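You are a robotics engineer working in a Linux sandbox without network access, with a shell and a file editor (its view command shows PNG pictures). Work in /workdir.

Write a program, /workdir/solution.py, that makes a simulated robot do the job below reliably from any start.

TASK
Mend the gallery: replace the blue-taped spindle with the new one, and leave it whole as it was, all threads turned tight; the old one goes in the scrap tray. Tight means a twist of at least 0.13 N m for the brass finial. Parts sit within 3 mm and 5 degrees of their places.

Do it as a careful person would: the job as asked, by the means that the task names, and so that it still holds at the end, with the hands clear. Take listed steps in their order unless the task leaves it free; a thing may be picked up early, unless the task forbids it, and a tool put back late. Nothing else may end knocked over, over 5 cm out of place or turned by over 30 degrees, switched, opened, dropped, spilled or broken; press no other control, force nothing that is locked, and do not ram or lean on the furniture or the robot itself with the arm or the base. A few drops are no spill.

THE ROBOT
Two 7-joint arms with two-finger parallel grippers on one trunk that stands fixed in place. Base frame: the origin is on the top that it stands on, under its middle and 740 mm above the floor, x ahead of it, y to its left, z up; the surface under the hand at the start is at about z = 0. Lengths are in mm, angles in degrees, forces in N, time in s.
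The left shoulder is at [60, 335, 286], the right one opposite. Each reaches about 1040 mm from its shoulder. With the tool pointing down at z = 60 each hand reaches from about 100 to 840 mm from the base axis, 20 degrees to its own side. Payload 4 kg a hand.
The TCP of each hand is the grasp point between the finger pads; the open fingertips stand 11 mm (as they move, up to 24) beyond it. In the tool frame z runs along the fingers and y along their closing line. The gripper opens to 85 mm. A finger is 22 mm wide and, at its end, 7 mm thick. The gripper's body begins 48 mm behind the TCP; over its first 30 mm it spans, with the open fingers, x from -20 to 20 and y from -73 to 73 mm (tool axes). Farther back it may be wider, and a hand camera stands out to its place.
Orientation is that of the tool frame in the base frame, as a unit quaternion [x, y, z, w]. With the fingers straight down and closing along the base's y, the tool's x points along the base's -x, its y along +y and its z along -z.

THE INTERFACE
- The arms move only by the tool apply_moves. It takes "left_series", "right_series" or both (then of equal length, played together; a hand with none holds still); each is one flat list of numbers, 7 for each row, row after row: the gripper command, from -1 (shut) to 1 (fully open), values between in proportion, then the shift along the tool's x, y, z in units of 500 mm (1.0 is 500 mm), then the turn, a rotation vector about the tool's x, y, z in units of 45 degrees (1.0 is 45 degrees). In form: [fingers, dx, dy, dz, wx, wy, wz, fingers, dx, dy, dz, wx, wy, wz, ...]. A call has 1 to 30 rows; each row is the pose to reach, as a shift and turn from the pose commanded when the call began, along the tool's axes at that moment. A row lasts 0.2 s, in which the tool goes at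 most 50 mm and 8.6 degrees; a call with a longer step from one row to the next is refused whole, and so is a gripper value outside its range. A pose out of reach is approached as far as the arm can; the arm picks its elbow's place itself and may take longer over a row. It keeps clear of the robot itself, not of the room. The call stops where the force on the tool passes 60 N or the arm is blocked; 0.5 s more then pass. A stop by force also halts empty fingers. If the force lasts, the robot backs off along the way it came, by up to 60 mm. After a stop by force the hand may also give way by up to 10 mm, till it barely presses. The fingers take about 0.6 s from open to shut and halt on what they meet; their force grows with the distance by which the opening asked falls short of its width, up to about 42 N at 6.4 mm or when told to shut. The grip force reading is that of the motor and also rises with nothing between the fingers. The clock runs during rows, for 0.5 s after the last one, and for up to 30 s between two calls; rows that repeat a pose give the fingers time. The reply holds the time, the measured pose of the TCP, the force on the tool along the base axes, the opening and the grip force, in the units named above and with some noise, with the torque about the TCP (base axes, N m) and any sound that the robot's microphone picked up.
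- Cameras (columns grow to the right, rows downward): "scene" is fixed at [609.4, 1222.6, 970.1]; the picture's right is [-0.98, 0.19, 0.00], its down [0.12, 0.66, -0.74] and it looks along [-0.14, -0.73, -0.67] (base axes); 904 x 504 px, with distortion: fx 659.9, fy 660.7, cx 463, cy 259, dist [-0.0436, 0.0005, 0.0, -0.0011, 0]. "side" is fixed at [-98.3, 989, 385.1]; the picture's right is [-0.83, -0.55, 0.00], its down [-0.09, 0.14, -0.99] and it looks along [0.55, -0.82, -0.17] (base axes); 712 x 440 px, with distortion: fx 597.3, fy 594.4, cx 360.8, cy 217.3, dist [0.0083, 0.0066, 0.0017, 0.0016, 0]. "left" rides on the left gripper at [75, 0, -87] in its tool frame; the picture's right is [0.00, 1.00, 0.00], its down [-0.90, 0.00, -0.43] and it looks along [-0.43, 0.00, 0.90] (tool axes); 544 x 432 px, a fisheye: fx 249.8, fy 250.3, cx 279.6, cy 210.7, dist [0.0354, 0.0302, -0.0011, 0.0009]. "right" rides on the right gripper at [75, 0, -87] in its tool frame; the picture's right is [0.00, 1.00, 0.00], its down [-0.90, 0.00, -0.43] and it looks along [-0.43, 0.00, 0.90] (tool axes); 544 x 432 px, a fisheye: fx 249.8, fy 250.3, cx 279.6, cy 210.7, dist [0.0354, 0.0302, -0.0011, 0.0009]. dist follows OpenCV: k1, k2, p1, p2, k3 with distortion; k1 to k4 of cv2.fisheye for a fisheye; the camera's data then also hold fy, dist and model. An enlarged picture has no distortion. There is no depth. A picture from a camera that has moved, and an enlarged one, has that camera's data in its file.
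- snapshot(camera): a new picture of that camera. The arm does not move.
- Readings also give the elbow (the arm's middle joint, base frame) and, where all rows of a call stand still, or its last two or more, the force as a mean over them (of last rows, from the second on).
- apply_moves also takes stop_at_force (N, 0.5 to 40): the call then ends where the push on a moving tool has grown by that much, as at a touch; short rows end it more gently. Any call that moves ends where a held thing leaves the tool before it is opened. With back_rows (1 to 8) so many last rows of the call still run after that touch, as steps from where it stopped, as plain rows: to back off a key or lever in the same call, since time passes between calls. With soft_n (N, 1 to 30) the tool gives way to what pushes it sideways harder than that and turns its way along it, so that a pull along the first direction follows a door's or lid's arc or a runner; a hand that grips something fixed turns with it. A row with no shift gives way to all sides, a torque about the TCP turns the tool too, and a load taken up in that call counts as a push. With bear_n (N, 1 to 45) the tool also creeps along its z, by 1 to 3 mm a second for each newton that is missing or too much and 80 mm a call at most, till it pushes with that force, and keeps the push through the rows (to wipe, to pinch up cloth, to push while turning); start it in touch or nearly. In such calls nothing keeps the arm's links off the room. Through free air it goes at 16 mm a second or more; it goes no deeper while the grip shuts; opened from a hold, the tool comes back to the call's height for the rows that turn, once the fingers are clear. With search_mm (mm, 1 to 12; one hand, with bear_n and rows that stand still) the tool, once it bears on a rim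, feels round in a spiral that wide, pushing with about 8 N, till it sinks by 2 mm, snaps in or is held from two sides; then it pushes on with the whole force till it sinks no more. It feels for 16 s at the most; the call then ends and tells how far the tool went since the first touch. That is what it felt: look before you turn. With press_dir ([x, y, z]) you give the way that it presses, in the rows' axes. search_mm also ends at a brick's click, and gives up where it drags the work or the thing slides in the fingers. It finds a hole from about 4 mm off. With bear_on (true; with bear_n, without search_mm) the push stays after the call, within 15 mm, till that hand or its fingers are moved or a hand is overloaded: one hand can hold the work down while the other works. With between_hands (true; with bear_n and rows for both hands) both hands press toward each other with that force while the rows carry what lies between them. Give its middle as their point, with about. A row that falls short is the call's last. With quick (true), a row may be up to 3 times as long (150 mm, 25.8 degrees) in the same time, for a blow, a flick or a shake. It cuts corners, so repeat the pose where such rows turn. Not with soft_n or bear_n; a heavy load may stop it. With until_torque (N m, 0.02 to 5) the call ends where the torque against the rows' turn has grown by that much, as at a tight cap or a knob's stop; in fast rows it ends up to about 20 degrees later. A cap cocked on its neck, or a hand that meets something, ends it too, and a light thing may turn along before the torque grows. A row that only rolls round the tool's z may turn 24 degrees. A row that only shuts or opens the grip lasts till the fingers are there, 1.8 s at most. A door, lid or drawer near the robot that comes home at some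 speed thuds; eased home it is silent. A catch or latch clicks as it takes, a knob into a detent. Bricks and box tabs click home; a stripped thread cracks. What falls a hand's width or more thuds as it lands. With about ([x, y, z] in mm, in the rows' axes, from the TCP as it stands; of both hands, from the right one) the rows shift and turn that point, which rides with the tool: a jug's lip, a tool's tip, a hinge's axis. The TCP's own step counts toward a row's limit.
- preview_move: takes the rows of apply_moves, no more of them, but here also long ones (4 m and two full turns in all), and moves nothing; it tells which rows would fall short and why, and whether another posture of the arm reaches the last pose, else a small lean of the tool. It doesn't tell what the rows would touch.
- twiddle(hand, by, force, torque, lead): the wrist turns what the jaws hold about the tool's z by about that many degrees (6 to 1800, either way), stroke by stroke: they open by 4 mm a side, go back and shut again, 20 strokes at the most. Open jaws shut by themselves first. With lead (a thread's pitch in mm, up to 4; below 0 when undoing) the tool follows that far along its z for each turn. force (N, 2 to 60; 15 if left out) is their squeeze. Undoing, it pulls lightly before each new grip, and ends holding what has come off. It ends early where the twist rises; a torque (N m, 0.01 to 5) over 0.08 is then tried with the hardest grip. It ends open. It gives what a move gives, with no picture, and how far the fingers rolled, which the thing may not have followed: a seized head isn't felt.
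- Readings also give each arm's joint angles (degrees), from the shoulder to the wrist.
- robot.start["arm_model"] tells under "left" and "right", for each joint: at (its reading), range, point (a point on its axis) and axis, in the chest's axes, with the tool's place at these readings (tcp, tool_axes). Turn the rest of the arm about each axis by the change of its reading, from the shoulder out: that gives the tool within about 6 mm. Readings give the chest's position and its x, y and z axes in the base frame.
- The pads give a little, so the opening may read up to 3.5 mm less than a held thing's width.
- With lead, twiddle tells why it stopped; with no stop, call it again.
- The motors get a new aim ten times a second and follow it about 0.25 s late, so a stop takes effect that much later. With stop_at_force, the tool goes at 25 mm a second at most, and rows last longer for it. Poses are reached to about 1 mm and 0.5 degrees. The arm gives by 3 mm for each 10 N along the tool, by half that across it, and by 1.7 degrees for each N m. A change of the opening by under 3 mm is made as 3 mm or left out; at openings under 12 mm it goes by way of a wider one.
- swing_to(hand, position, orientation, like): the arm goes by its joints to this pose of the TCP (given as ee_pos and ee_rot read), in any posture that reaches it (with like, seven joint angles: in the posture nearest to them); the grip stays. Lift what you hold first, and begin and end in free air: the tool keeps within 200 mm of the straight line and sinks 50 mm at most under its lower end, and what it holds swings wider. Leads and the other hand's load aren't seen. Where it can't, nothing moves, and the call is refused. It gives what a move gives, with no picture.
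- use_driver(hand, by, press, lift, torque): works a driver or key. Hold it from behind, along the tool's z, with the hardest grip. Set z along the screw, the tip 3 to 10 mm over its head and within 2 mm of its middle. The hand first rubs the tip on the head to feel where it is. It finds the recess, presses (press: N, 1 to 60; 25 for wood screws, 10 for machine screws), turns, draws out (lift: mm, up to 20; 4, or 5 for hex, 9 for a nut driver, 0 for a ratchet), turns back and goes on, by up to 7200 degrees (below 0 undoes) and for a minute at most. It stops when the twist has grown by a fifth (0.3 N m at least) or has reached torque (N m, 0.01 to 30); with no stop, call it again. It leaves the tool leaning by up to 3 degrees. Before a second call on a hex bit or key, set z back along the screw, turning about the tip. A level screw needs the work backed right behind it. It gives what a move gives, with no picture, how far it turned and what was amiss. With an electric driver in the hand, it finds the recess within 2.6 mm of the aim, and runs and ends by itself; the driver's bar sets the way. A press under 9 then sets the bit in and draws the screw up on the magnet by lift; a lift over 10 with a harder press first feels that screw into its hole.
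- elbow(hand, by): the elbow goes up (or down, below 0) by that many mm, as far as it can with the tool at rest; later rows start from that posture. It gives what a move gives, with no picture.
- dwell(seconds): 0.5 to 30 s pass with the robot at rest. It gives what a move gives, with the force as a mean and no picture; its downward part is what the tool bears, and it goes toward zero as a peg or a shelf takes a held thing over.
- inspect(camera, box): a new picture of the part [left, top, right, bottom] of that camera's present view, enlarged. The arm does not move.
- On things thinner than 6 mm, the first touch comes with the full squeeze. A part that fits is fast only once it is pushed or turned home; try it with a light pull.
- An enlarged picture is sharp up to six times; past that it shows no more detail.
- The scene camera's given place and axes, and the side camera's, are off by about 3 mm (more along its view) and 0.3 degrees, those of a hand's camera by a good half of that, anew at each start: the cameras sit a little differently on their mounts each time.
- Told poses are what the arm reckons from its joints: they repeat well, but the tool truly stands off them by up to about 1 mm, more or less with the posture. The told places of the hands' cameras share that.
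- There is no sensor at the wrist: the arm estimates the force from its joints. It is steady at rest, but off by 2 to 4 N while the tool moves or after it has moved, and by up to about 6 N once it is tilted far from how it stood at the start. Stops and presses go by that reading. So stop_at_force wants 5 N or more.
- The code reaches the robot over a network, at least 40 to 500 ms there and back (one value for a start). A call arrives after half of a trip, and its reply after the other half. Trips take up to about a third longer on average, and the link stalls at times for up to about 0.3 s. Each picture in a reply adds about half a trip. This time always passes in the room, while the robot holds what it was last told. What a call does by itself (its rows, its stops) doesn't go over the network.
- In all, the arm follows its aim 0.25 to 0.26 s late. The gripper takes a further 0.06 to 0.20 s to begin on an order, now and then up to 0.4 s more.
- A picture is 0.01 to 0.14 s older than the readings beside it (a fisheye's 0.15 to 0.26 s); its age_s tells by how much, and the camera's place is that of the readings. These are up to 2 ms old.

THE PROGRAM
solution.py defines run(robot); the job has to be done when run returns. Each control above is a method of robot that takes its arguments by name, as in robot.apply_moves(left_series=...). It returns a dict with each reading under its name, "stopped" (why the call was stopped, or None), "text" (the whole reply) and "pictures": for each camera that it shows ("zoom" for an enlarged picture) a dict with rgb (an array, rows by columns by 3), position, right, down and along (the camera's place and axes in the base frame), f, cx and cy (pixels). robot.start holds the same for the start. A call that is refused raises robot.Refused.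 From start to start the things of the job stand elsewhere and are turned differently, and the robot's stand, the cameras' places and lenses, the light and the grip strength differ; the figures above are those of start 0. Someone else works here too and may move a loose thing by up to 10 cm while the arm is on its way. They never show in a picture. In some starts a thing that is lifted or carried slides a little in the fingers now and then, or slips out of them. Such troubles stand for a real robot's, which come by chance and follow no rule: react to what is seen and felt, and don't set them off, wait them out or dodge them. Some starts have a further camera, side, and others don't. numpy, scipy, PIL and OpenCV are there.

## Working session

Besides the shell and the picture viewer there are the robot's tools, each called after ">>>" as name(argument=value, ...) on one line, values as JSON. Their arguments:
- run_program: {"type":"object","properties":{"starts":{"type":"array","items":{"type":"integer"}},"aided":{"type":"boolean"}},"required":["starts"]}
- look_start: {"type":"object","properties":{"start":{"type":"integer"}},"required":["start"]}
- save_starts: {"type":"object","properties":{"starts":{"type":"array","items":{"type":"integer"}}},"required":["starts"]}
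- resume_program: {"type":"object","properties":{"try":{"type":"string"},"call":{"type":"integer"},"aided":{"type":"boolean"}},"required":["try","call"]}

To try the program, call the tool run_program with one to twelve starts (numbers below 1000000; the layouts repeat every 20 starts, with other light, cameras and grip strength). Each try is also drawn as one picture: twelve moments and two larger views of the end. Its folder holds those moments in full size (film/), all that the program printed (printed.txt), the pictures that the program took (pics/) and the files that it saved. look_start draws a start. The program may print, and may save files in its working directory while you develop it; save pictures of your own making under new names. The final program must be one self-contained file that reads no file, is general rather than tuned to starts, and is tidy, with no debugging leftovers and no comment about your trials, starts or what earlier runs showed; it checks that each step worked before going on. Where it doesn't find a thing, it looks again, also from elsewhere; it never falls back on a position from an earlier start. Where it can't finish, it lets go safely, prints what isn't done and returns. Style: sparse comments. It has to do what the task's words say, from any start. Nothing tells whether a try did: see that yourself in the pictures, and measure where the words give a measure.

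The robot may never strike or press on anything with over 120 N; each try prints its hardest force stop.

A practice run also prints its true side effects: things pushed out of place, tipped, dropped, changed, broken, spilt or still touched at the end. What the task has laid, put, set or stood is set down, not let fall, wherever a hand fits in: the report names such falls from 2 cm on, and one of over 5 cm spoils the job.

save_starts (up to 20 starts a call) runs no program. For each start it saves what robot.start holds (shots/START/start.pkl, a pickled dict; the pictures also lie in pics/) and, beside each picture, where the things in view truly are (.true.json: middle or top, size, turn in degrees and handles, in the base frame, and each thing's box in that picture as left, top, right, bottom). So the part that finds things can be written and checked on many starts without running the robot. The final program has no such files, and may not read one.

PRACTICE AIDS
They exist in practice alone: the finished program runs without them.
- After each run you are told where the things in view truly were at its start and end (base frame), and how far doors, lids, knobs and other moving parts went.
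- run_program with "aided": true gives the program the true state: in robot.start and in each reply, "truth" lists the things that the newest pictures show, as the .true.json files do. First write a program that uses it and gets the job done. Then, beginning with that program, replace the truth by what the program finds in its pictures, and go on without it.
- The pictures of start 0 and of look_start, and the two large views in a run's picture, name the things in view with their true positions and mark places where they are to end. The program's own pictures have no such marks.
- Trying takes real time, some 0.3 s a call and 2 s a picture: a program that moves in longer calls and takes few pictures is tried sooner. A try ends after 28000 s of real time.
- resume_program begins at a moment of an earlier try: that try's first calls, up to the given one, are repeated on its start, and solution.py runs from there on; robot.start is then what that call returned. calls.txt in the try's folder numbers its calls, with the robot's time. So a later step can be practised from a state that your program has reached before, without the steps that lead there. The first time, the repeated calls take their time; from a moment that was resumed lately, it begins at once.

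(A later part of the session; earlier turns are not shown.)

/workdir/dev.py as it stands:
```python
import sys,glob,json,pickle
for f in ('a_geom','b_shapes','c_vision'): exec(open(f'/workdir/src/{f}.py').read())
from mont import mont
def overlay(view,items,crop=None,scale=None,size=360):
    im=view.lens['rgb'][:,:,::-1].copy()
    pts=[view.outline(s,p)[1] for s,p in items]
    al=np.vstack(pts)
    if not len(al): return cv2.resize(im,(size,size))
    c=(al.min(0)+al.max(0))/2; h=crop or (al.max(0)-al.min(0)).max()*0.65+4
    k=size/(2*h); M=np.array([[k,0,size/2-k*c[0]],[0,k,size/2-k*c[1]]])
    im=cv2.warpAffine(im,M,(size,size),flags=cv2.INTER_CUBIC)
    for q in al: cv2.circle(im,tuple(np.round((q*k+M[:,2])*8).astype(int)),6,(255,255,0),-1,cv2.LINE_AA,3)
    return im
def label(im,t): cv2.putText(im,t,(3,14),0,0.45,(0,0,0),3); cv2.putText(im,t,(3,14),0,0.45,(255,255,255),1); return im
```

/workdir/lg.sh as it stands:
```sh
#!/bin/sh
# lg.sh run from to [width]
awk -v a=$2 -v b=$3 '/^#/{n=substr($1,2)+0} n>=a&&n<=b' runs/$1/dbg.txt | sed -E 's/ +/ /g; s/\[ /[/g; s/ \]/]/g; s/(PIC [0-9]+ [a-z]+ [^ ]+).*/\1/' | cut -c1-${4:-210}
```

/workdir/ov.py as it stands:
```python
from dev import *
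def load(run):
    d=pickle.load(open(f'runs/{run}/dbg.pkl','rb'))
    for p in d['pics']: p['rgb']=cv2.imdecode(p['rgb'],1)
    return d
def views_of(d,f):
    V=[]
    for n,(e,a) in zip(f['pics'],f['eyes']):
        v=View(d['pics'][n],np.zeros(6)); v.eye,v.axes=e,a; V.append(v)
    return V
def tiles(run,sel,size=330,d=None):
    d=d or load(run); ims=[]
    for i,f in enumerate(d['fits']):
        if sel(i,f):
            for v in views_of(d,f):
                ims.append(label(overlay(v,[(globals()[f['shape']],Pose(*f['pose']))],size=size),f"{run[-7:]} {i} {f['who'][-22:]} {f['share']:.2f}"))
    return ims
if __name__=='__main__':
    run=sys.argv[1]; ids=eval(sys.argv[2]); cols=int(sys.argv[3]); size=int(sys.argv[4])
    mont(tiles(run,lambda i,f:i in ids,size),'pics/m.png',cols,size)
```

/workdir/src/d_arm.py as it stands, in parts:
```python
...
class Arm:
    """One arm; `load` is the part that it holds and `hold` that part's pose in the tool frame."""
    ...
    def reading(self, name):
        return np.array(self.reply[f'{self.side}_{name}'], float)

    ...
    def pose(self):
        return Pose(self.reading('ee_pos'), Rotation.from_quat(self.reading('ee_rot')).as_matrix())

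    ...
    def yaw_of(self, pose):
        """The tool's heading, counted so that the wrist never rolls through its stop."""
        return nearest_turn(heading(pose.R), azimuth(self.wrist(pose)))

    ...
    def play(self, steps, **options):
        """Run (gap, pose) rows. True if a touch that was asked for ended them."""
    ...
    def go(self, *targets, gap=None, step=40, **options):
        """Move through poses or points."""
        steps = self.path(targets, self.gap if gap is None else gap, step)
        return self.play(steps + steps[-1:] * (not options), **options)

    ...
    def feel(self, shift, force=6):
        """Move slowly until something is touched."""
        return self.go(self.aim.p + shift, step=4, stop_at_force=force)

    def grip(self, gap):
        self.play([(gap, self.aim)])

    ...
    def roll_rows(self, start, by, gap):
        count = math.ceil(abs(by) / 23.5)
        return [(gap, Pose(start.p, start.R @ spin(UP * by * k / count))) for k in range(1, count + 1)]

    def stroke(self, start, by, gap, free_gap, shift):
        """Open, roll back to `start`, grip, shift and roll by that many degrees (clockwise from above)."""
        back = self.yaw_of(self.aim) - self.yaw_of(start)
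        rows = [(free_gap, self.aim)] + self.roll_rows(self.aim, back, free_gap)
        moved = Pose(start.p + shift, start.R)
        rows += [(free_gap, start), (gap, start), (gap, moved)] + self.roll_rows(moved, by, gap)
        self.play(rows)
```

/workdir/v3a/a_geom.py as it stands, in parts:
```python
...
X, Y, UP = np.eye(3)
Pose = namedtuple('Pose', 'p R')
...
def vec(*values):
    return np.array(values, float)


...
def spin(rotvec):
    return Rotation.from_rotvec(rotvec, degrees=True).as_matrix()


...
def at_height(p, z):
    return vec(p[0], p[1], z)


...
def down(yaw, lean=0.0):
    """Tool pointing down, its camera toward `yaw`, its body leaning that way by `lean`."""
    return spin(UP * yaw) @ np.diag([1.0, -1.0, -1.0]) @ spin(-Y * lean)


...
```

View /workdir/runs/025_start2/film.png

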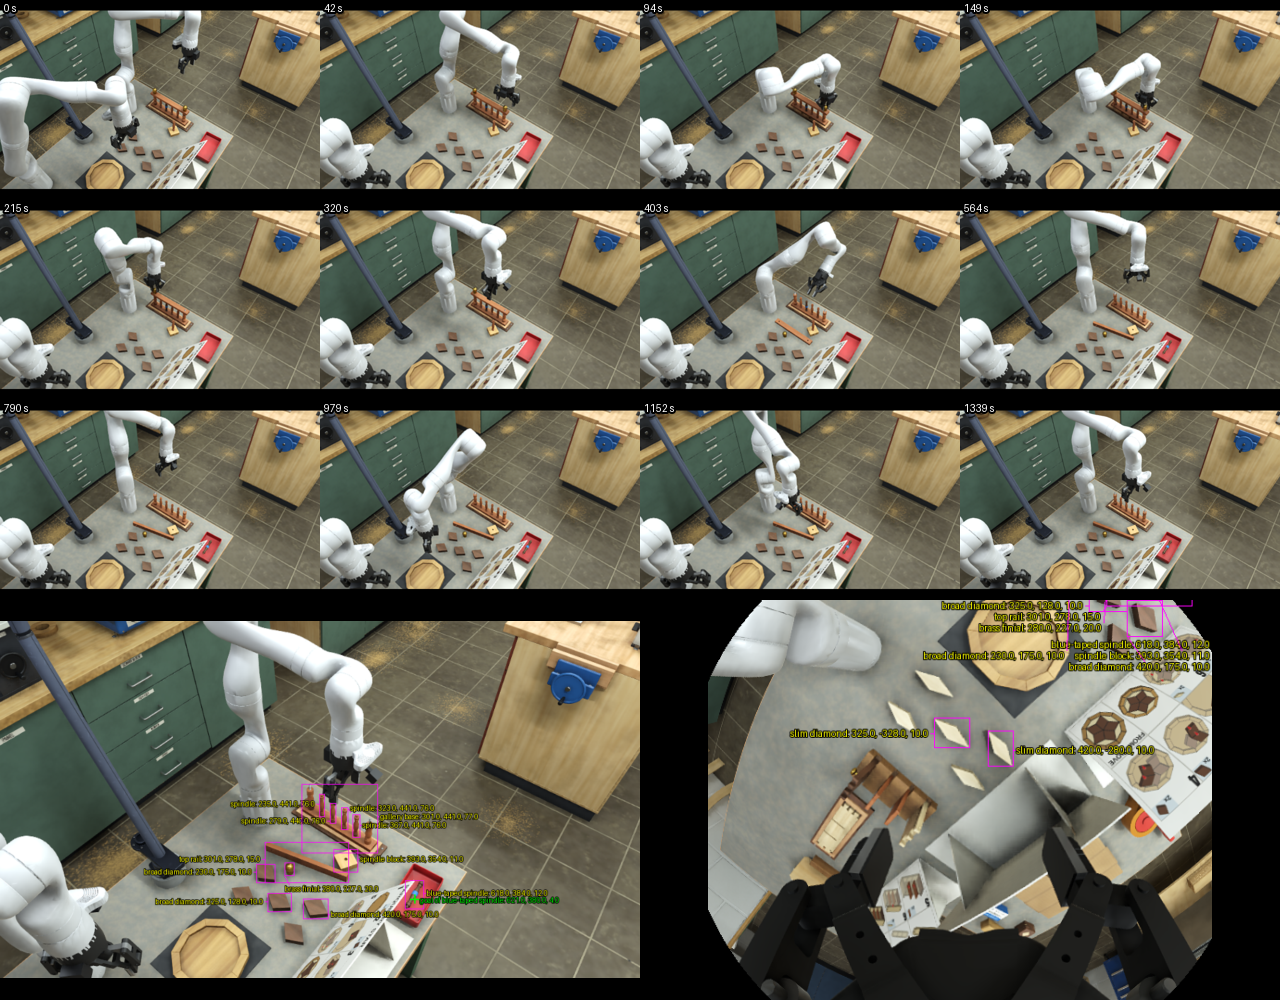

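```bash
cd /workdir && ./lg.sh 025_start2 18 45 170 | grep -v "settle\|reach_in"; grep -n "" runs/025_start2/calls.txt | sed -n 44,52p | cut -c1-300; echo; ./lg.sh 025_start35 134 150 200 | grep -v FIT
```

```text
#18 32.3 survey/calibrate [411.1 440. 215.1] e [-0.1 0.2 0.1] yaw -118.4 [-0.1 -0.1] F [-1.7, -1.3, -0.6] Mz 0.01 w 85.3 0.0 j [-40 17 -28 108 9 58 126] 
#19 PIC 8 inspect survey/calibrate
 FIT 6 survey/calibrate FINIAL [190.02 440.66 135.] d [2.78 0.18 0.] rot [0. 0. 0.] share 0.80
 FIT 7 survey/calibrate FINIAL [413.7 439.95 135.] d [2.46 0.12 0.] rot [0. 0. 0.] share 0.76
 FIT 8 survey/calibrate FINIAL [189.25 442.09 135.] d [2.01 1.61 0.] rot [0. 0. 0.] share 0.81
 FIT 9 survey/calibrate FINIAL [411.38 440.67 135.] d [0.13 0.84 0.] rot [0. 0. 0.] share 0.71
 FIT 10 survey/calibrate FINIAL [187.66 441.13 135.] d [0.42 0.65 0.] rot [0. 0. 0.] share 0.79
 FIT 11 survey/calibrate FINIAL [409.76 439.42 135.] d [-1.49 -0.41 0.] rot [0. 0. 0.] share 0.82
 FIT 12 survey/calibrate FINIAL [411.34 438.86 135.] d [0.09 -0.97 0.] rot [0. 0. 0.] share 0.82
 FIT 13 survey/calibrate FINIAL [411.19 440.14 135.] d [-0.05 0.31 0.] rot [0. 0. 0.] share 0.85
 FIT 14 survey/calibrate FINIAL [412.37 440.19 135.] d [1.13 0.36 0.] rot [0. 0. 0.] share 0.89
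 FIT 15 survey/calibrate FINIAL [412.85 439.6 135.] d [1.61 -0.23 0.] rot [0. 0. 0.] share 0.91
 FIT 16 survey/calibrate FINIAL [188.12 440.64 135.] d [-0.04 -0.21 0.] rot [0. 0. 0.] share 0.83
 FIT 17 survey/calibrate FINIAL [412.93 439.93 135.] d [0.97 0.26 0.] rot [0. 0. 0.] share 0.73
 FIT 18 survey/calibrate FINIAL [188.74 440.89 135.] d [0.58 0.04 0.] rot [0. 0. 0.] share 0.92
 FIT 19 survey/calibrate FINIAL [412.08 439.71 135.] d [0.13 0.04 0.] rot [0. 0. 0.] share 0.77
 FIT 20 survey/calibrate FINIAL [188.14 441.07 135.] d [-0.01 0.22 0.] rot [0. 0. 0.] share 0.81
 FIT 21 survey/calibrate FINIAL [411.41 439.37 135.] d [-0.55 -0.29 0.] rot [0. 0. 0.] share 0.84
 FIT 22 survey/calibrate FINIAL [411.85 439.67 135.] d [-0.1 0. 0.] rot [0. 0. 0.] share 0.87
 FIT 23 survey/calibrate FINIAL [412.07 439.66 135.] d [0.11 -0.01 0.] rot [0. 0. 0.] share 0.94
 FIT 24 survey/calibrate FINIAL [411.97 439.44 135.] d [0.02 -0.22 0.] rot [0. 0. 0.] share 0.91
 FIT 25 survey/calibrate FINIAL [412.13 440.06 135.] d [0.18 0.39 0.] rot [0. 0. 0.] share 0.97
 FIT 26 survey/choose_spot/spare_in SPINDLE [399.03 353.1 14.] d [1.03 1.1 0.] rot [0. 0. 0.] share 0.84
#20 36.7 unscrew/measure_on_post [412.1 439.8 216.9] e [0.1 0.1 -0.1] yaw -63.3 [-0.1 -0.2] F [-0.2, -1.2, -0.8] Mz 0.03 w 85.3 0.2 j [-31 15 -17 107 5 58 76] 
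#21 PIC 9 inspect unscrew/measure_on_post
#22 41.7 unscrew/measure_on_post [412. 439.5 217.2] e [-0. -0.2 0.2] yaw 96.3 [0.1 -0.2] F [-0.7, -0.3, -1.6] Mz -0.02 w 85.3 0.1 j [-10 14 10 108 -3 58 -76] 
#23 PIC 10 inspect unscrew/measure_on_post
 FIT 27 unscrew/measure_on_post FINIAL [411.99 439.69 135.26] d [-0.06 0.03 0.26] rot [0. 0. 0.] share 0.86
 FIT 28 unscrew/measure_on_post FINIAL [411.81 440.39 135.95] d [-0.23 0.73 -2.05] rot [0. 0. 0.] share 0.57
 FIT 29 unscrew/measure_on_post FINIAL [413. 435.98 141.53] d [0.96 -3.68 0.53] rot [0. 0. 0.] share 0.28
#27 57.7 unscrew/turn_finial/stroke [412.2 439.6 175.3] e [0.2 -0.1 -0.3] yaw 151.6 [0. 0.1] F [0.7, 0.5, -1.5] Mz 0.03 w 25.6 24.2 j [36 55 100 114 -54 84 -73] 
#28 66.3 unscrew/turn_finial/stroke [411.7 438.4 176.2] e [-0.3 -1.3 -0.1] yaw 151.6 [-0.2 0.2] F [-4.2, -1.4, -3.4] Mz 0.01 w 25.6 18.7 j [36 56 102 114 -55 86 -72] 
#29 75.8 unscrew/turn_finial/stroke [411.6 439. 176.9] e [-0.4 -0.7 -0.2] yaw 151.9 [0.2 -0.1] F [-3.3, -1.8, -2.1] Mz -0.06 w 25.6 19.5 j [37 44 90 114 -47 73 -81] 
#30 84.7 unscrew/turn_finial/stroke [411.6 438.9 177.6] e [-0.4 -0.8 -0.2] yaw 151.8 [0.1 0.1] F [-3.4, -1.7, -2.3] Mz -0.02 w 25.6 19.4 j [37 48 94 114 -50 77 -78] 
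#31 93.5 unscrew/turn_finial/stroke [411.9 439. 178.2] e [-0.1 -0.7 -0.4] yaw 151.6 [-0.1 0.] F [-0.9, -0.8, -3.1] Mz -0.03 w 25.6 19.2 j [37 50 96 114 -51 79 -77] 
#32 102.4 unscrew/turn_finial/stroke [411.8 438.5 179.2] e [-0.2 -1.2 -0.1] yaw 151.8 [0.1 0.1] F [-2.3, -1.0, -3.2] Mz -0.02 w 25.6 19.8 j [37 51 97 114 -52 80 -76] 
#33 111.0 unscrew/turn_finial/stroke [412.1 438.1 180.1] e [0.1 -1.6 0.] yaw 151.8 [0. 0.1] F [-3.1, -1.7, -3.3] Mz 0.06 w 25.6 19.6 j [37 52 99 114 -52 82 -75] 
#34 119.9 unscrew/turn_finial/stroke [412. 438.8 180.5] e [0. -0.9 -0.3] yaw 151.6 [0. 0.1] F [-4.3, -1.2, -2.1] Mz 0.03 w 25.6 19.9 j [37 54 100 114 -53 83 -74] 
#35 120.9 unscrew/leave_finial/grip [412.2 439.3 181.4] e [0.2 -0.4 0.6] yaw 151.6 [-0.1 0.1] F [-0.6, -0.7, -1.8] Mz 0.06 w 37.6 0.1 j [37 54 100 113 -53 83 -74] 
#36 122.3 unscrew/leave_finial [411.9 439.3 221.4] e [-0.1 -0.4 0.6] yaw 151.6 [-0.1 0.1] F [-1.0, 0.6, -2.2] Mz 0.0 w 37.6 0.0 j [38 50 103 109 -48 87 -77] 
#37 124.5 unscrew/measure_on_post [412. 439.4 217.5] e [-0. -0.3 0.5] yaw 96.6 [-0.2 -0.] F [0.2, -2.0, 0.4] Mz -0.07 w 84.8 0.0 j [39 39 91 110 -40 76 -32] 
#38 PIC 11 inspect unscrew/measure_on_post
#39 129.5 unscrew/measure_on_post [412.3 439.4 217.3] e [0.3 -0.3 0.3] yaw -63.5 [0.1 0.2] F [-1.1, -1.3, 0.7] Mz -0.03 w 84.8 0.0 j [20 17 48 109 -14 60 97] 
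#40 PIC 12 inspect unscrew/measure_on_post
 FIT 30 unscrew/measure_on_post FINIAL [413.22 435.97 137.06] d [1.17 -3.68 2.06] rot [0. 0. 0.] share 0.35
 FIT 31 unscrew/measure_on_post FINIAL [412.86 439.23 140.87] d [0.82 -0.43 2.87] rot [0. 0. 0.] share 0.88
 FIT 32 unscrew/measure_on_post FINIAL [412.87 439.22 140.89] d [0.83 -0.44 -0.11] rot [0. 0. 0.] share 0.88
#44 141.0 unscrew/turn_finial/stroke [412.5 438.8 181.8] e [-0.4 -0.4 0.6] yaw 102.2 [-0. 0.3] F [1.0, -2.3, -0.1] Mz 0.03 w 25.6 24.7 j [37 52 98 113 -52 81 -26] 
#45 148.6 unscrew/turn_finial/stroke [413.4 438.6 183.2] e [0.5 -0.6 1.9] yaw 102.0 [0.1 0.1] F [1.0, -2.3, 2.7] Mz 0.12 w 25.6 19.2 j [37 53 99 113 -52 83 -25] 
44:44 141.0 s apply_moves
45:45 148.6 s apply_moves
46:46 149.6 s apply_moves
47:47 151.0 s apply_moves
48:48 152.6 s apply_moves
49:49 158.3 s swing_to
50:50 159.9 s apply_moves
51:51 160.0 s snapshot
52:52 162.8 s apply_moves

#134 PIC 31 inspect lift_rail/measure_on_posts
#135 372.0 lift_rail/reach_in [355.4 288.2 259.3] e [-0.6 -0.1 -0.7] yaw -0.3 [0.1 -0.3] F [-1.0, 0.7, -0.1] Mz 0.34 w 46.4 0.1 j [6 2 -2 114 0 64 -7] 
#136 378.6 lift_rail/reach_in/feel [356.5 287.9 143.3] e [0.5 -0.4 -0.5] yaw -0.3 [0.1 -0.3] F [0.0, 1.3, -0.5] Mz 0.28 w 46.4 0.0 j [6 14 -2 127 0 40 -8] 
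#137 379.6 lift_rail/reach_in/settle [356.5 287.9 143.6] e [0.5 -0.4 -0.2] yaw -0.3 [0.1 -0.3] F [0.1, 1.4, -0.4] Mz 0.29 w 46.4 0.1 j [6 14 -2 127 0 40 -8] 
#138 381.3 lift_rail/take/grip [356. 287.7 143.7] e [0. -0.6 -0.1] yaw -0.2 [0.2 -0.5] F [1.0, 1.7, 0.0] Mz 0.27 w 30.1 42.8 j [6 13 -2 127 0 39 -8] 
#139 383.5 lift_rail/draw_out/feel [355.6 287.7 175.8] e [-0.4 -0.6 0.] yaw -0.2 [0.1 -0.5] F [-0.4, 0.7, -0.3] Mz -0.11 w 26.8 2.6 j [6 10 -2 124 0 46 -8] 
#140 384.1 park/hover [355.8 287.7 184.4] e [0. 0. 0.] yaw -0.2 [0.2 -0.5] F [0.1, 0.1, -0.2] Mz -0.03 w 0.0 34.6 j [6 8 -2 123 0 48 -7] stopped in row 1 (left hand): the held thing left the tool; the
#141 385.1 back_off/grip [355.7 287.7 184.1] e [-0.1 0. -0.3] yaw -0.2 [0.2 -0.5] F [-0.4, 0.0, -0.5] Mz 0.07 w 12.1 0.0 j [6 9 -2 123 0 48 -7] 
#142 386.3 back_off [355.3 287.7 214.3] e [-0.5 0. 0.1] yaw -0.2 [0.2 -0.5] F [-1.0, 0.3, -0.8] Mz 0.02 w 12.1 0.0 j [6 6 -2 120 0 55 -7] 
FAILED bring rail | the rail slipped out of the fingers | t 386.3 #142
#143 387.5 measure_posts [357.7 289.1 225.1] e [-0.2 0.1 0.1] yaw 0.1 [-0. 0.1] F [-0.9, -0.3, -0.4] Mz 0.09 w 85.1 0.0 j [6 5 -2 118 0 57 -8] 
#144 PIC 32 inspect measure_posts
#145 388.5 back_off/grip [357.5 289.1 225.] e [-0.4 0.1 0.] yaw 0.1 [-0. 0.1] F [-0.9, -0.4, -0.4] Mz 0.07 w 85.1 0.1 j [6 5 -2 118 0 57 -8] 
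#146 389.4 back_off [357.5 289.1 225.] e [-0.4 0.1 0.] yaw 0.1 [-0. 0.1] F [-0.9, -0.4, -0.4] Mz 0.08 w 85.1 0.1 j [6 5 -2 118 0 57 -8] 
FAILED measure_posts rail | the post is not where it should be | t 389.4 #146
#147 392.2 search_bench [347.6 288.3 260.2] e [-0.1 0. 0.2] yaw 70.8 [-0.1 0.1] F [-1.0, 0.5, -1.2] Mz 0.08 w 85.1 0.1 j [7 1 -1 115 0 64 -79] 
#148 PIC 33 snapshot search_bench
#149 397.2 search_bench [347.2 288.2 260.] e [-0.5 -0.1 0.] yaw -89.4 [-0. 0.2] F [-1.1, -0.1, 0.4] Mz -0.01 w 85.1 0.1 j [5 1 -4 115 0 64 81] 
#150 PIC 34 snapshot search_bench
```

```bash
cd /workdir && ./lg.sh 025_start8 228 282 150 | grep -v "PIC" | awk '!/FIT/ || /share 0\.[4-9]/' | cut -c1-150 | head -70
```

```text
#228 546.8 fit_rail/feel [305.5 290.6 162.9] e [-0.5 0.2 0.3] yaw 0.0 [0.2 -0.2] F [0.0, 0.6, -0.1] Mz 0.02 w 30.0 23.3 j [16 5 8 133 -1 42 -7] 
 FIT 89 fit_rail/hole_shift RAIL_HOLE [299.28 290.91 138.24] d [0.01 0.02 -0.] rot [0. 0. 0.] share 0.95
#230 549.3 fit_rail/feel [305.9 290.5 144.2] e [-0.1 0.1 -0.] yaw 0.0 [0.1 -0.1] F [0.3, 0.5, -0.7] Mz -0.03 w 30.0 22.4 j [15 8 8 135 -2 38 -6] stopp
#231 550.5 fit_rail/let_go/grip [305.9 290.5 144.1] e [-0.1 0.1 -0.1] yaw 0.0 [0.1 -0.1] F [0.1, 0.5, -0.6] Mz -0.02 w 46.4 0.0 j [15 8 8 135 -2 38 -6
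#232 552.2 fit_rail/let_go [305.5 291. 189.6] e [-0.4 0.5 0.4] yaw 0.0 [0.1 -0.1] F [-1.9, -0.3, -1.3] Mz -0.14 w 46.4 0.0 j [16 1 7 130 0 49 -8] 
#233 555.2 see_rail_home/measure_on_posts [299.6 290.7 260.3] e [-0.1 -0. 0.3] yaw 69.4 [0.1 -0.2] F [-0.2, 1.3, -0.4] Mz -0.06 w 85.2 0.0 j [10 -6 1 
#235 560.4 see_rail_home/measure_on_posts [299.6 290.8 259.8] e [-0.1 0.1 -0.2] yaw -90.6 [0. 0.2] F [-1.1, 1.0, -1.6] Mz -0.13 w 85.2 0.0 j [22 -6 11
 FIT 90 see_rail_home/measure_on_posts RAIL [299.73 291.16 119.26] d [-0.02 0.45 -1.74] rot [0. -0.15 -0.1] share 0.90
#237 562.6 search_bench [333.6 194.7 259.6] e [-0.8 0.2 -0.4] yaw -107.2 [0.3 0.] F [-0.7, 0.2, -0.4] Mz -0.09 w 85.2 0.0 j [29 3 3 113 0 64 81] 
#239 567.7 search_bench [334. 194.6 260.] e [-0.4 0.1 0.] yaw 52.6 [0.3 -0.] F [-1.2, 0.9, -0.1] Mz -0.1 w 85.2 0.0 j [32 3 6 113 0 64 -78] 
#241 569.3 search_bench [335.5 196.4 215.2] e [-0.5 0.4 0.2] yaw 53.0 [0.3 -0.] F [-0.6, 0.3, -0.5] Mz -0.11 w 85.2 0.0 j [38 6 13 119 -2 55 -77] 
#243 574.4 search_bench [335. 196. 215.1] e [-1. 0. 0.1] yaw -106.8 [0.4 -0.1] F [0.4, 0.2, -0.7] Mz -0.19 w 85.2 0.0 j [23 6 -3 118 0 55 81] 
 FIT 93 search_bench/pose_at_rest FINIAL [335.04 194.61 0.] d [-0.96 -1.39 0.] rot [0. 0. 11.09] share 0.51
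#245 578.0 search_bench [299.1 180.6 260.6] e [-0.8 -0.1 0.6] yaw -112.8 [0.3 -0.1] F [0.3, 1.7, -0.8] Mz -0.08 w 85.2 0.0 j [26 0 -6 116 0 64 81] 
#247 583.1 search_bench [299.5 180.8 259.7] e [-0.4 0.1 -0.3] yaw 47.3 [0.2 -0.1] F [1.2, 0.1, -0.6] Mz -0.09 w 85.2 0.0 j [24 0 -7 116 0 64 -79] 
#249 584.7 search_bench [335.5 194.8 214.9] e [-0.5 0.8 -0.1] yaw 52.9 [-0.1 0.1] F [-1.3, -0.5, -0.8] Mz 0.01 w 85.2 0.0 j [22 7 -5 118 1 55 -80] 
#251 589.8 search_bench [335.2 193.9 215.] e [-0.8 -0.1 0.] yaw -107.2 [0.2 -0.1] F [-0.2, -0.5, -0.7] Mz 0.02 w 85.2 0.0 j [7 8 -21 118 3 55 77] 
 FIT 107 search_bench/pose_at_rest FINIAL [335.03 194.4 0.] d [-0.97 0.4 0.] rot [0. 0. 11.32] share 0.52
#253 594.3 search_bench [299. 351.2 259.8] e [-0.7 0.5 -0.2] yaw -76.5 [0.1 -0.1] F [-0.4, -0.6, 0.6] Mz -0.09 w 85.2 0.0 j [-10 -6 -4 121 -1 64 83] 
#255 599.4 search_bench [299.1 351.3 259.6] e [-0.6 0.6 -0.4] yaw 83.5 [0.1 -0.4] F [0.9, 1.6, -1.8] Mz -0.06 w 85.2 0.1 j [-22 -6 -14 121 -2 65 -75] 
#257 601.8 search_bench [333.5 193.7 215.2] e [-0.5 -0.3 0.2] yaw 52.6 [0.2 -0.1] F [0.0, 1.5, 0.4] Mz -0.02 w 85.2 0.1 j [-2 8 -32 118 6 55 -85] 
#259 606.9 search_bench [333.5 194.3 215.5] e [-0.5 0.3 0.5] yaw -107.4 [0.1 -0.1] F [0.0, -0.3, -0.7] Mz -0.06 w 85.2 0.0 j [-24 13 -58 117 13 56 66]
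 FIT 121 search_bench/pose_at_rest FINIAL [334.89 194.28 0.] d [0.89 0.28 0.] rot [0. 0. -11.33] share 0.55
#261 610.7 search_bench/straighten/swing [333.6 194.1 350.1] e [-0.4 0.1 0.1] yaw -107.2 [0.2 -0.] F [0.2, 1.0, -0.6] Mz -0.14 w 85.2 0.1 j [-33 1 -59
#262 SWING 615.6 [-3.2, 2.6, -1.9, 94.9, -0.2, 82.5, 1.5] None
#263 618.2 search_bench [500.2 251.6 259.9] e [0.4 0.6 -0.1] yaw 69.6 [0.1 0.3] F [-0.2, -0.1, -0.5] Mz 0.04 w 85.2 0.1 j [12 21 3 89 -1 70 -79] 
#265 623.4 search_bench [500.2 252.1 259.9] e [0.4 1.1 -0.1] yaw -90.8 [0.1 0.2] F [-1.4, 0.2, 0.9] Mz -0.08 w 85.2 0.0 j [-10 24 -30 88 13 71 69] 
#267 625.6 search_bench [333.7 194.1 214.8] e [-0.3 0.1 -0.2] yaw -106.8 [0.2 0.5] F [0.3, 1.2, -0.6] Mz -0.07 w 85.2 0.0 j [-8 9 -39 117 8 56 72] 
#269 630.7 search_bench [333.9 194.5 214.5] e [-0.1 0.5 -0.5] yaw 52.9 [-0.1 0.5] F [-1.3, -0.1, -0.9] Mz -0.09 w 85.2 0.0 j [11 8 -17 118 3 56 -83] 
 FIT 135 search_bench/pose_at_rest FINIAL [335.08 194.64 0.] d [1.08 0.64 0.] rot [0. 0. -11.59] share 0.46
#271 635.3 search_bench [301. -9.3 258.2] e [0.9 -0. -1.8] yaw 25.1 [0.3 0.3] F [0.1, 0.5, -0.6] Mz -0.07 w 85.2 0.0 j [32 20 -32 94 12 69 -91] 
#273 640.4 search_bench [301.2 -9.2 258.2] e [1.1 0.1 -1.8] yaw -135.0 [0.2 0.4] F [-0.5, 0.7, -0.5] Mz -0.18 w 85.2 0.1 j [11 35 -72 93 34 77 48] 
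#275 642.8 search_bench [334.4 192.7 214.4] e [0.4 0.7 -0.6] yaw -107.7 [0. 0.3] F [0.3, -0.6, -0.8] Mz -0.06 w 85.2 0.0 j [-33 25 -79 117 28 62 49] 
#277 647.9 search_bench [334.3 192.2 214.6] e [0.3 0.2 -0.4] yaw 52.6 [0.1 0.4] F [-0.6, 1.2, -0.5] Mz -0.04 w 85.2 0.1 j [-7 10 -38 117 8 56 -88] 
 FIT 149 search_bench/pose_at_rest FINIAL [334.91 194.17 0.] d [0.91 2.17 0.] rot [0. 0. -11.53] share 0.52
#279 651.0 back_off/grip [334.3 192.3 214.6] e [0.3 0.3 -0.4] yaw 52.5 [0.1 0.4] F [-0.6, 1.2, -0.5] Mz -0.03 w 85.2 0.1 j [-7 10 -38 117 8 56 -88] 
#280 652.0 back_off [334.3 192.3 214.6] e [0.3 0.3 -0.4] yaw 52.5 [0.1 0.4] F [-0.6, 1.1, -0.5] Mz -0.04 w 85.2 0.0 j [-7 10 -38 117 8 56 -88] 
FAILED bring far finial | the far finial was not found | t 652.0 #280
#281 653.9 measure_on_post [411.4 292. 216.8] e [-0.3 1.2 -0.2] yaw 73.0 [0.1 0.4] F [-1.0, -0.3, -0.7] Mz -0.16 w 85.2 0.0 j [-18 15 -30 110 9 58 -89
```

```bash
cd /workdir && python3 ov.py 025_start8 "[93,107,135]" 3 400 && cat > solution.py <<'E'
import cv2, numpy as np
def run(robot):
    def shot(n):
        for cam in ('scene','side','left'):
            try:
                p=robot.snapshot(camera=cam)['pictures'][cam]
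                cv2.imwrite(f'my_{n}_{cam}.png',p['rgb'][...,::-1])
            except Exception as e: print(e)
    r=robot.inspect(camera='left',box=[200,200,360,400]); cv2.imwrite('my_z.png',r['pictures']['zoom']['rgb'][...,::-1])
    print([(t['name'],t.get('centre'),t.get('yaw'),t.get('tilt')) for t in r.get('truth',[]) if 'finial' in t['name'] or 'base' in t['name']])
    r=robot.apply_moves(left_series=[38/42.5-1,0,0,0,0,0,0])
    r=robot.inspect(camera='left',box=[200,200,360,400]); cv2.imwrite('my_z2.png',r['pictures']['zoom']['rgb'][...,::-1])
    print([(t['name'],t.get('centre'),t.get('yaw'),t.get('tilt')) for t in r.get('truth',[]) if 'finial' in t['name'] or 'base' in t['name']])
    r=robot.apply_moves(left_series=[38/42.5-1,0,0,-0.027,0,0,0,38/42.5-1,0,0,-0.054,0,0,0,38/42.5-1,0,0,-0.08,0,0,0,38/42.5-1,0,0,-0.08,0,0,0])
    r=robot.inspect(camera='left',box=[200,150,360,350]); cv2.imwrite('my_z3.png',r['pictures']['zoom']['rgb'][...,::-1])
    print([(t['name'],t.get('centre'),t.get('yaw'),t.get('tilt')) for t in r.get('truth',[]) if 'finial' in t['name'] or 'base' in t['name']])
E
```

```text
(no output)
```

View /workdir/pics/m.png

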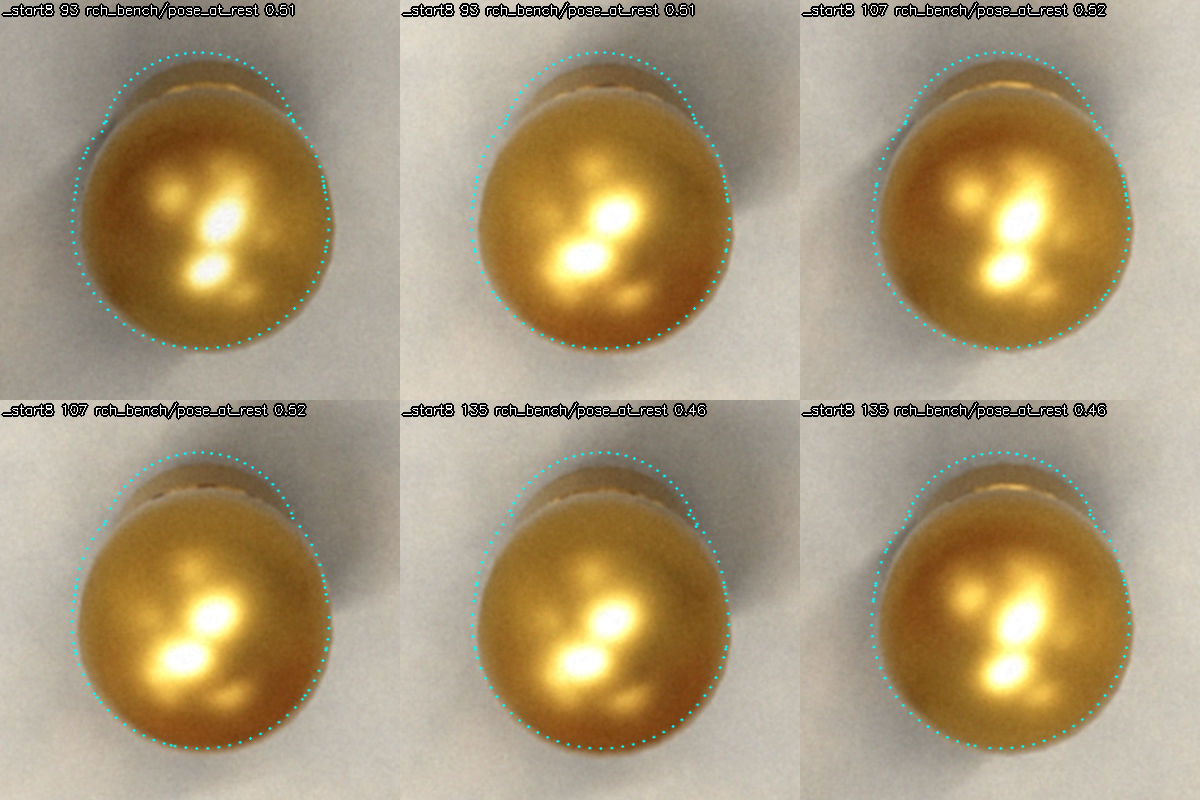

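>>> resume_program(try="025_start2", call=45, aided=true)

```text
start 2: the program ran to its end; ended at 152 s after 5 calls; force stops 0; side effects: none; picture: runs/026_start2/film.png
truly, at the start (base frame, mm): spindle middle [366.0, 440.0, 76.0], turned -180.0 degrees; spindle middle [322.0, 440.0, 76.0], turned -180.0 degrees; spindle middle [399.0, 353.0, 67.0], turned 148.0 degrees; spindle middle [234.0, 440.0, 76.0], turned -180.0 degrees; top rail middle [300.0, 440.0, 128.0], turned 180.0 degrees; brass finial middle [412.0, 440.0, 155.0], turned -180.0 degrees; brass finial middle [188.0, 440.0, 155.0], turned -180.0 degrees; blue-taped spindle middle [278.0, 440.0, 76.0], turned -180.0 degrees; scrap tray top [619.0, 380.0, 4.0], turned -176.0 degrees; parquetry leaflet middle [589.0, 60.0, 133.0], turned -90.0 degrees; broad diamond middle [420.0, 80.0, 10.0], turned -99.0 degrees; broad diamond middle [325.0, 128.0, 10.0], turned -86.0 degrees; broad diamond middle [230.0, 80.0, 10.0], turned -82.0 degrees; ten-sided frame middle [285.0, -100.0, 12.0], turned -90.0 degrees; broad diamond middle [420.0, 175.0, 10.0], turned -83.0 degrees; gallery base middle [300.0, 440.0, 77.0], turned -180.0 degrees
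truly, at the end (base frame, mm): spindle middle [367.0, 439.0, 76.0], turned 180.0 degrees; spindle middle [323.0, 439.0, 76.0], turned 180.0 degrees; spindle middle [399.0, 353.0, 67.0], turned 148.0 degrees; spindle middle [235.0, 440.0, 76.0], turned -180.0 degrees; top rail middle [301.0, 439.0, 128.0], turned 180.0 degrees; brass finial middle [530.0, 365.0, 13.0], turned 175.0 degrees; brass finial middle [189.0, 440.0, 155.0], turned 180.0 degrees; blue-taped spindle middle [279.0, 440.0, 76.0], turned 180.0 degrees; scrap tray top [619.0, 380.0, 4.0], turned -176.0 degrees; gallery base middle [301.0, 440.0, 77.0], turned 180.0 degrees; spindle block middle [399.0, 353.0, 11.0], turned 148.0 degrees; scrap tray middle [619.0, 380.0, 18.0], turned -176.0 degrees; broad diamond middle [420.0, 175.0, 10.0], turned -83.0 degrees; broad diamond middle [230.0, 175.0, 10.0], turned -96.0 degrees; broad diamond middle [325.0, 128.0, 10.0], turned -86.0 degrees; slim diamond middle [325.0, -328.0, 10.0], turned -86.0 degrees
[('brass finial', [414.0, 439.0, 164.0], -102.0, 0), ('brass finial', [189.0, 440.0, 155.0], 180.0, 0), ('gallery base', [301.0, 440.0, 77.0], 180.0, 0)]
[('brass finial', [478.0, 402.0, 37.0], -24.0, 92), ('brass finial', [189.0, 440.0, 155.0], 180.0, 0), ('gallery base', [301.0, 440.0, 77.0], 180.0, 0)]
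[('brass finial', [530.0, 365.0, 13.0], 175.0, 85), ('brass finial', [189.0, 440.0, 155.0], 180.0, 0), ('gallery base', [301.0, 440.0, 77.0], 180.0, 0)]
```

```bash
cd /workdir && cat src/a_geom.py src/b_shapes.py src/c_vision.py src/d_arm.py > solution.py && cat >> solution.py <<'E'
def run(robot):
    arm=Arm(robot,'left')
    def T(n):
        r=robot.inspect(camera='left',box=[200,200,360,400])
        print(n,arm.pose.p,round(arm.yaw_of(arm.pose)),'F',arm.reading('force'),arm.reading('moment'),arm.width,[(t.get('centre'),t.get('yaw'),t.get('tilt')) for t in r.get('truth',[]) if 'finial' in t['name'] and t['centre'][0]>300])
    T('start')
    start=Pose(vec(412.87,439.22,181.0),down(-118.5))
    arm.aim=Pose(vec(412.87,439.22,181.3),down(102.1))
    arm.grip(38); T('open')
    arm.play(arm.roll_rows(arm.aim,220.6,38)+[(38,start)]); T('back')
    arm.grip(20); T('grip')
    arm.play([(20,Pose(start.p+0.3*UP,start.R))]); 
    for k in range(5):
        arm.play(arm.roll_rows(arm.aim,-44,20)); T('roll')
E
```

```text
(no output)
```

>>> resume_program(try="025_start2", call=44, aided=true)

```text
start 2: the program ran to its end; ended at 155 s after 18 calls; force stops 0; side effects: gallery finial is still touched; picture: runs/027_start2/film.png
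truly, at the start (base frame, mm): spindle middle [366.0, 440.0, 76.0], turned -180.0 degrees; spindle middle [322.0, 440.0, 76.0], turned -180.0 degrees; spindle middle [399.0, 353.0, 67.0], turned 148.0 degrees; spindle middle [234.0, 440.0, 76.0], turned -180.0 degrees; top rail middle [300.0, 440.0, 128.0], turned 180.0 degrees; brass finial middle [412.0, 440.0, 155.0], turned -180.0 degrees; brass finial middle [188.0, 440.0, 155.0], turned -180.0 degrees; blue-taped spindle middle [278.0, 440.0, 76.0], turned -180.0 degrees; scrap tray top [619.0, 380.0, 4.0], turned -176.0 degrees; parquetry leaflet middle [589.0, 60.0, 133.0], turned -90.0 degrees; broad diamond middle [420.0, 80.0, 10.0], turned -99.0 degrees; broad diamond middle [325.0, 128.0, 10.0], turned -86.0 degrees; broad diamond middle [230.0, 80.0, 10.0], turned -82.0 degrees; ten-sided frame middle [285.0, -100.0, 12.0], turned -90.0 degrees; broad diamond middle [420.0, 175.0, 10.0], turned -83.0 degrees; gallery base middle [300.0, 440.0, 77.0], turned -180.0 degrees
truly, at the end (base frame, mm): spindle middle [367.0, 440.0, 76.0], turned -180.0 degrees; spindle middle [323.0, 440.0, 76.0], turned -180.0 degrees; spindle middle [399.0, 353.0, 67.0], turned 148.0 degrees; spindle middle [235.0, 440.0, 76.0], turned -180.0 degrees; top rail middle [301.0, 440.0, 128.0], turned 180.0 degrees; brass finial middle [413.0, 440.0, 162.0], turned -102.0 degrees; brass finial middle [189.0, 440.0, 155.0], turned -180.0 degrees; blue-taped spindle middle [279.0, 440.0, 76.0], turned -180.0 degrees; scrap tray top [619.0, 380.0, 4.0], turned -176.0 degrees; gallery base middle [301.0, 440.0, 77.0], turned -180.0 degrees; spindle block middle [399.0, 353.0, 11.0], turned 148.0 degrees; scrap tray middle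 [619.0, 380.0, 18.0], turned -176.0 degrees; broad diamond middle [420.0, 175.0, 10.0], turned -83.0 degrees; broad diamond middle [230.0, 175.0, 10.0], turned -96.0 degrees; broad diamond middle [325.0, 128.0, 10.0], turned -86.0 degrees; slim diamond middle [325.0, -328.0, 10.0], turned -86.0 degrees
start [412.5 438.9 182. ] 102 F [ 1.  -2.3 -0.1] [0.14 0.32 0.03] 25.6 [([413.0, 440.0, 162.0], 39.0, 1)]
open [412.5 439.  181.9] 102 F [ 1.7 -1.9 -0.5] [0.19 0.36 0.04] 38.4 [([413.0, 440.0, 161.0], 39.0, 0)]
back [412.8 439.7 181. ] -119 F [-0.5  0.   0.6] [-0.02 -0.07  0.02] 38.4 [([413.0, 440.0, 161.0], 39.0, 0)]
grip [412.8 439.5 181.1] -119 F [-0.5 -0.1  0.5] [ 0.01 -0.1   0.03] 25.6 [([413.0, 440.0, 161.0], 39.0, 0)]
roll [412.5 438.9 181. ] -75 F [-1.3 -0.1  0. ] [ 0.   -0.01 -0.06] 25.6 [([413.0, 440.0, 161.0], 83.0, 0)]
roll [412.6 439.  181.9] -30 F [-1.1  0.  -1.7] [-0.03 -0.22  0.  ] 25.6 [([413.0, 440.0, 162.0], 127.0, 0)]
roll [413.  439.  181.4] 14 F [-0.2  0.6 -1.3] [-0.05 -0.04  0.14] 25.6 [([413.0, 440.0, 162.0], 171.0, 0)]
roll [412.8 438.9 181.8] 57 F [-0.4 -0.9 -2.2] [0.42 0.1  0.06] 25.6 [([413.0, 439.0, 162.0], -146.0, 0)]
roll [412.7 439.4 181.3] 101 F [-1.7 -1.5 -2.3] [ 0.3   0.06 -0.11] 25.6 [([413.0, 440.0, 162.0], -102.0, 0)]
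```

```bash
cd /workdir && cat src/a_geom.py src/b_shapes.py src/c_vision.py src/d_arm.py > solution.py && cat >> solution.py <<'E'
def run(robot):
    arm=Arm(robot,'left')
    def T(n):
        r=robot.inspect(camera='left',box=[200,200,360,400])
        f=[(t.get('centre'),t.get('tilt')) for t in r.get('truth',[]) if 'finial' in t['name'] and t['centre'][0]>300]
        print(n,(arm.pose.p-arm.aim.p).round(1),'Fz',arm.reading('force')[2],f); return f[0][0][2]
    arm.aim=Pose(vec(412.87,439.22,181.3),down(102.1))
    c=vec(412.9,439.6,181.0)
    for push in (-1.0,0.3):
      for r in (0.6,1.3):
        for a in (0,90,180,270):
            start=Pose(c+r*spin(UP*a)[:,0],down(-118.5))
            arm.stroke(start,-220,20,38,push*UP)
            z=T((push,r,a))
            if z>162.5:
                for k in range(5):
                    arm.go(Pose(at_height(c,185)+(0.8*spin(UP*90*k)[:,0] if k else 0),arm.aim.R)); arm.feel(-7*UP)
                    if T('  recover')<162.5: break
                else: return
E
```

```text
(no output)
```

>>> resume_program(try="025_start2", call=44, aided=true)

```text
start 2: the program ran to its end; ended at 283 s after 44 calls; force stops 0; side effects: gallery finial is still touched; picture: runs/028_start2/film.png
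truly, at the start (base frame, mm): spindle middle [366.0, 440.0, 76.0], turned -180.0 degrees; spindle middle [322.0, 440.0, 76.0], turned -180.0 degrees; spindle middle [399.0, 353.0, 67.0], turned 148.0 degrees; spindle middle [234.0, 440.0, 76.0], turned -180.0 degrees; top rail middle [300.0, 440.0, 128.0], turned 180.0 degrees; brass finial middle [412.0, 440.0, 155.0], turned -180.0 degrees; brass finial middle [188.0, 440.0, 155.0], turned -180.0 degrees; blue-taped spindle middle [278.0, 440.0, 76.0], turned -180.0 degrees; scrap tray top [619.0, 380.0, 4.0], turned -176.0 degrees; parquetry leaflet middle [589.0, 60.0, 133.0], turned -90.0 degrees; broad diamond middle [420.0, 80.0, 10.0], turned -99.0 degrees; broad diamond middle [325.0, 128.0, 10.0], turned -86.0 degrees; broad diamond middle [230.0, 80.0, 10.0], turned -82.0 degrees; ten-sided frame middle [285.0, -100.0, 12.0], turned -90.0 degrees; broad diamond middle [420.0, 175.0, 10.0], turned -83.0 degrees; gallery base middle [300.0, 440.0, 77.0], turned -180.0 degrees
truly, at the end (base frame, mm): spindle middle [367.0, 436.0, 78.0], turned -180.0 degrees; spindle middle [324.0, 436.0, 78.0], turned -180.0 degrees; spindle middle [399.0, 353.0, 67.0], turned 148.0 degrees; spindle middle [236.0, 436.0, 79.0], turned -179.0 degrees; top rail middle [302.0, 432.0, 131.0], turned -180.0 degrees; brass finial middle [415.0, 431.0, 162.0], turned -146.0 degrees; brass finial middle [191.0, 430.0, 159.0], turned -180.0 degrees; blue-taped spindle middle [280.0, 436.0, 79.0], turned -179.0 degrees; scrap tray top [619.0, 380.0, 4.0], turned -176.0 degrees; gallery base middle [302.0, 436.0, 79.0], turned -180.0 degrees; spindle block middle [399.0, 353.0, 11.0], turned 148.0 degrees; scrap tray middle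 [619.0, 380.0, 18.0], turned -176.0 degrees; broad diamond middle [420.0, 175.0, 10.0], turned -83.0 degrees; broad diamond middle [230.0, 175.0, 10.0], turned -96.0 degrees; broad diamond middle [325.0, 128.0, 10.0], turned -86.0 degrees; slim diamond middle [325.0, -328.0, 10.0], turned -86.0 degrees
(-1.0, 0.6, 0) [-1.  -1.1  0.7] Fz 0.1 [([413.0, 440.0, 162.0], 1)]
(-1.0, 0.6, 90) [-0.3 -0.6  0.6] Fz -0.5 [([413.0, 440.0, 161.0], 0)]
(-1.0, 0.6, 180) [-0.1 -0.1  0.7] Fz -0.1 [([413.0, 439.0, 161.0], 0)]
(-1.0, 0.6, 270) [-0.1 -0.7  0.9] Fz -1.1 [([413.0, 439.0, 161.0], 0)]
(-1.0, 1.3, 0) [-1.2 -0.8  0.7] Fz 1.3 [([413.0, 441.0, 161.0], 0)]
(-1.0, 1.3, 90) [ 0.1 -0.1  1. ] Fz 0.9 [([413.0, 443.0, 162.0], 0)]
(-1.0, 1.3, 180) [ 0.4 -0.6  0.5] Fz -0.8 [([413.0, 439.0, 161.0], 1)]
(-1.0, 1.3, 270) [-0.4 -0.8  0.8] Fz 0.4 [([413.0, 439.0, 162.0], 1)]
(0.3, 0.6, 0) [ 1.  -0.4  2.4] Fz 1.8 [([415.0, 441.0, 164.0], 1)]
  recover [ 0.3  0.  -0. ] Fz 1.1 [([414.0, 442.0, 164.0], 1)]
  recover [-0.3  0.4 -0. ] Fz 0.0 [([413.0, 442.0, 164.0], 1)]
  recover [ 0.3 -0.1 -0. ] Fz -1.0 [([413.0, 441.0, 164.0], 3)]
  recover [-0.4 -0.3 -0. ] Fz 0.4 [([413.0, 440.0, 161.0], 1)]
(0.3, 0.6, 90) [ 0.1 -1.   1.3] Fz 1.7 [([414.0, 438.0, 162.0], 1)]
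(0.3, 0.6, 180) [-0.8 -0.2  1.1] Fz 0.9 [([413.0, 435.0, 162.0], 2)]
(0.3, 0.6, 270) [-0.4 -0.5  0.7] Fz 0.0 [([414.0, 436.0, 162.0], 2)]
(0.3, 1.3, 0) [-0.5 -0.7  1.2] Fz 0.4 [([416.0, 433.0, 162.0], 3)]
(0.3, 1.3, 90) [-0.2 -0.7  1.1] Fz -1.0 [([414.0, 439.0, 161.0], 1)]
(0.3, 1.3, 180) [0.6 0.1 0.7] Fz 1.9 [([413.0, 439.0, 161.0], 1)]
(0.3, 1.3, 270) [-0.2 -1.3  1.5] Fz 1.2 [([415.0, 431.0, 162.0], 4)]
```

```bash
cd /workdir && cat src/a_geom.py src/b_shapes.py src/c_vision.py src/d_arm.py > solution.py && cat >> solution.py <<'E'
def run(robot):
    arm=Arm(robot,'left')
    def T(n):
        r=robot.inspect(camera='left',box=[100,100,460,400])
        f=[(t.get('centre'),t.get('yaw')) for t in r.get('truth',[]) if 'finial' in t['name'] and t['centre'][0]>300]
        g=[t['centre'] for t in r.get('truth',[]) if 'rail' in t['name']]
        print(n,(arm.pose.p-arm.aim.p).round(1),'Fz',arm.reading('force')[2],f,g); return g[0][2]
    def test(n):
        a=arm.aim; arm.go(a.p+4*UP,step=2); z=T(n); arm.go(a,step=2); return z>128.5
    arm.aim=Pose(vec(412,439.7,180.1),down(151.7))
    T('start')
    start=Pose(vec(412.5,439.7,180.3),down(-118.5))
    arm.stroke(start,-90,20,38,0.3*UP); tot=1890+90
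    for k in range(12):
        if not test(tot): break
        if k==5: arm.stroke(Pose(start.p+0.6*UP,start.R),-30,20,38,0.3*UP)
        else: arm.play(arm.roll_rows(Pose(arm.aim.p+0.08*UP,arm.aim.R),-30,20))
        tot+=30
    start=Pose(vec(412.5,439.7,181),down(-118.5))
    for by in (0.1,45,100):
        arm.go(at_height(arm.aim.p,180.5))
        arm.stroke(start,-by,20,38,-1*UP)
        arm.go(at_height(arm.aim.p,181.3))
        for k in range(6):
            if not test(('pushed',by,20*k)): break
            arm.play(arm.roll_rows(arm.aim,-20,20))
E
```

```text
(no output)
```

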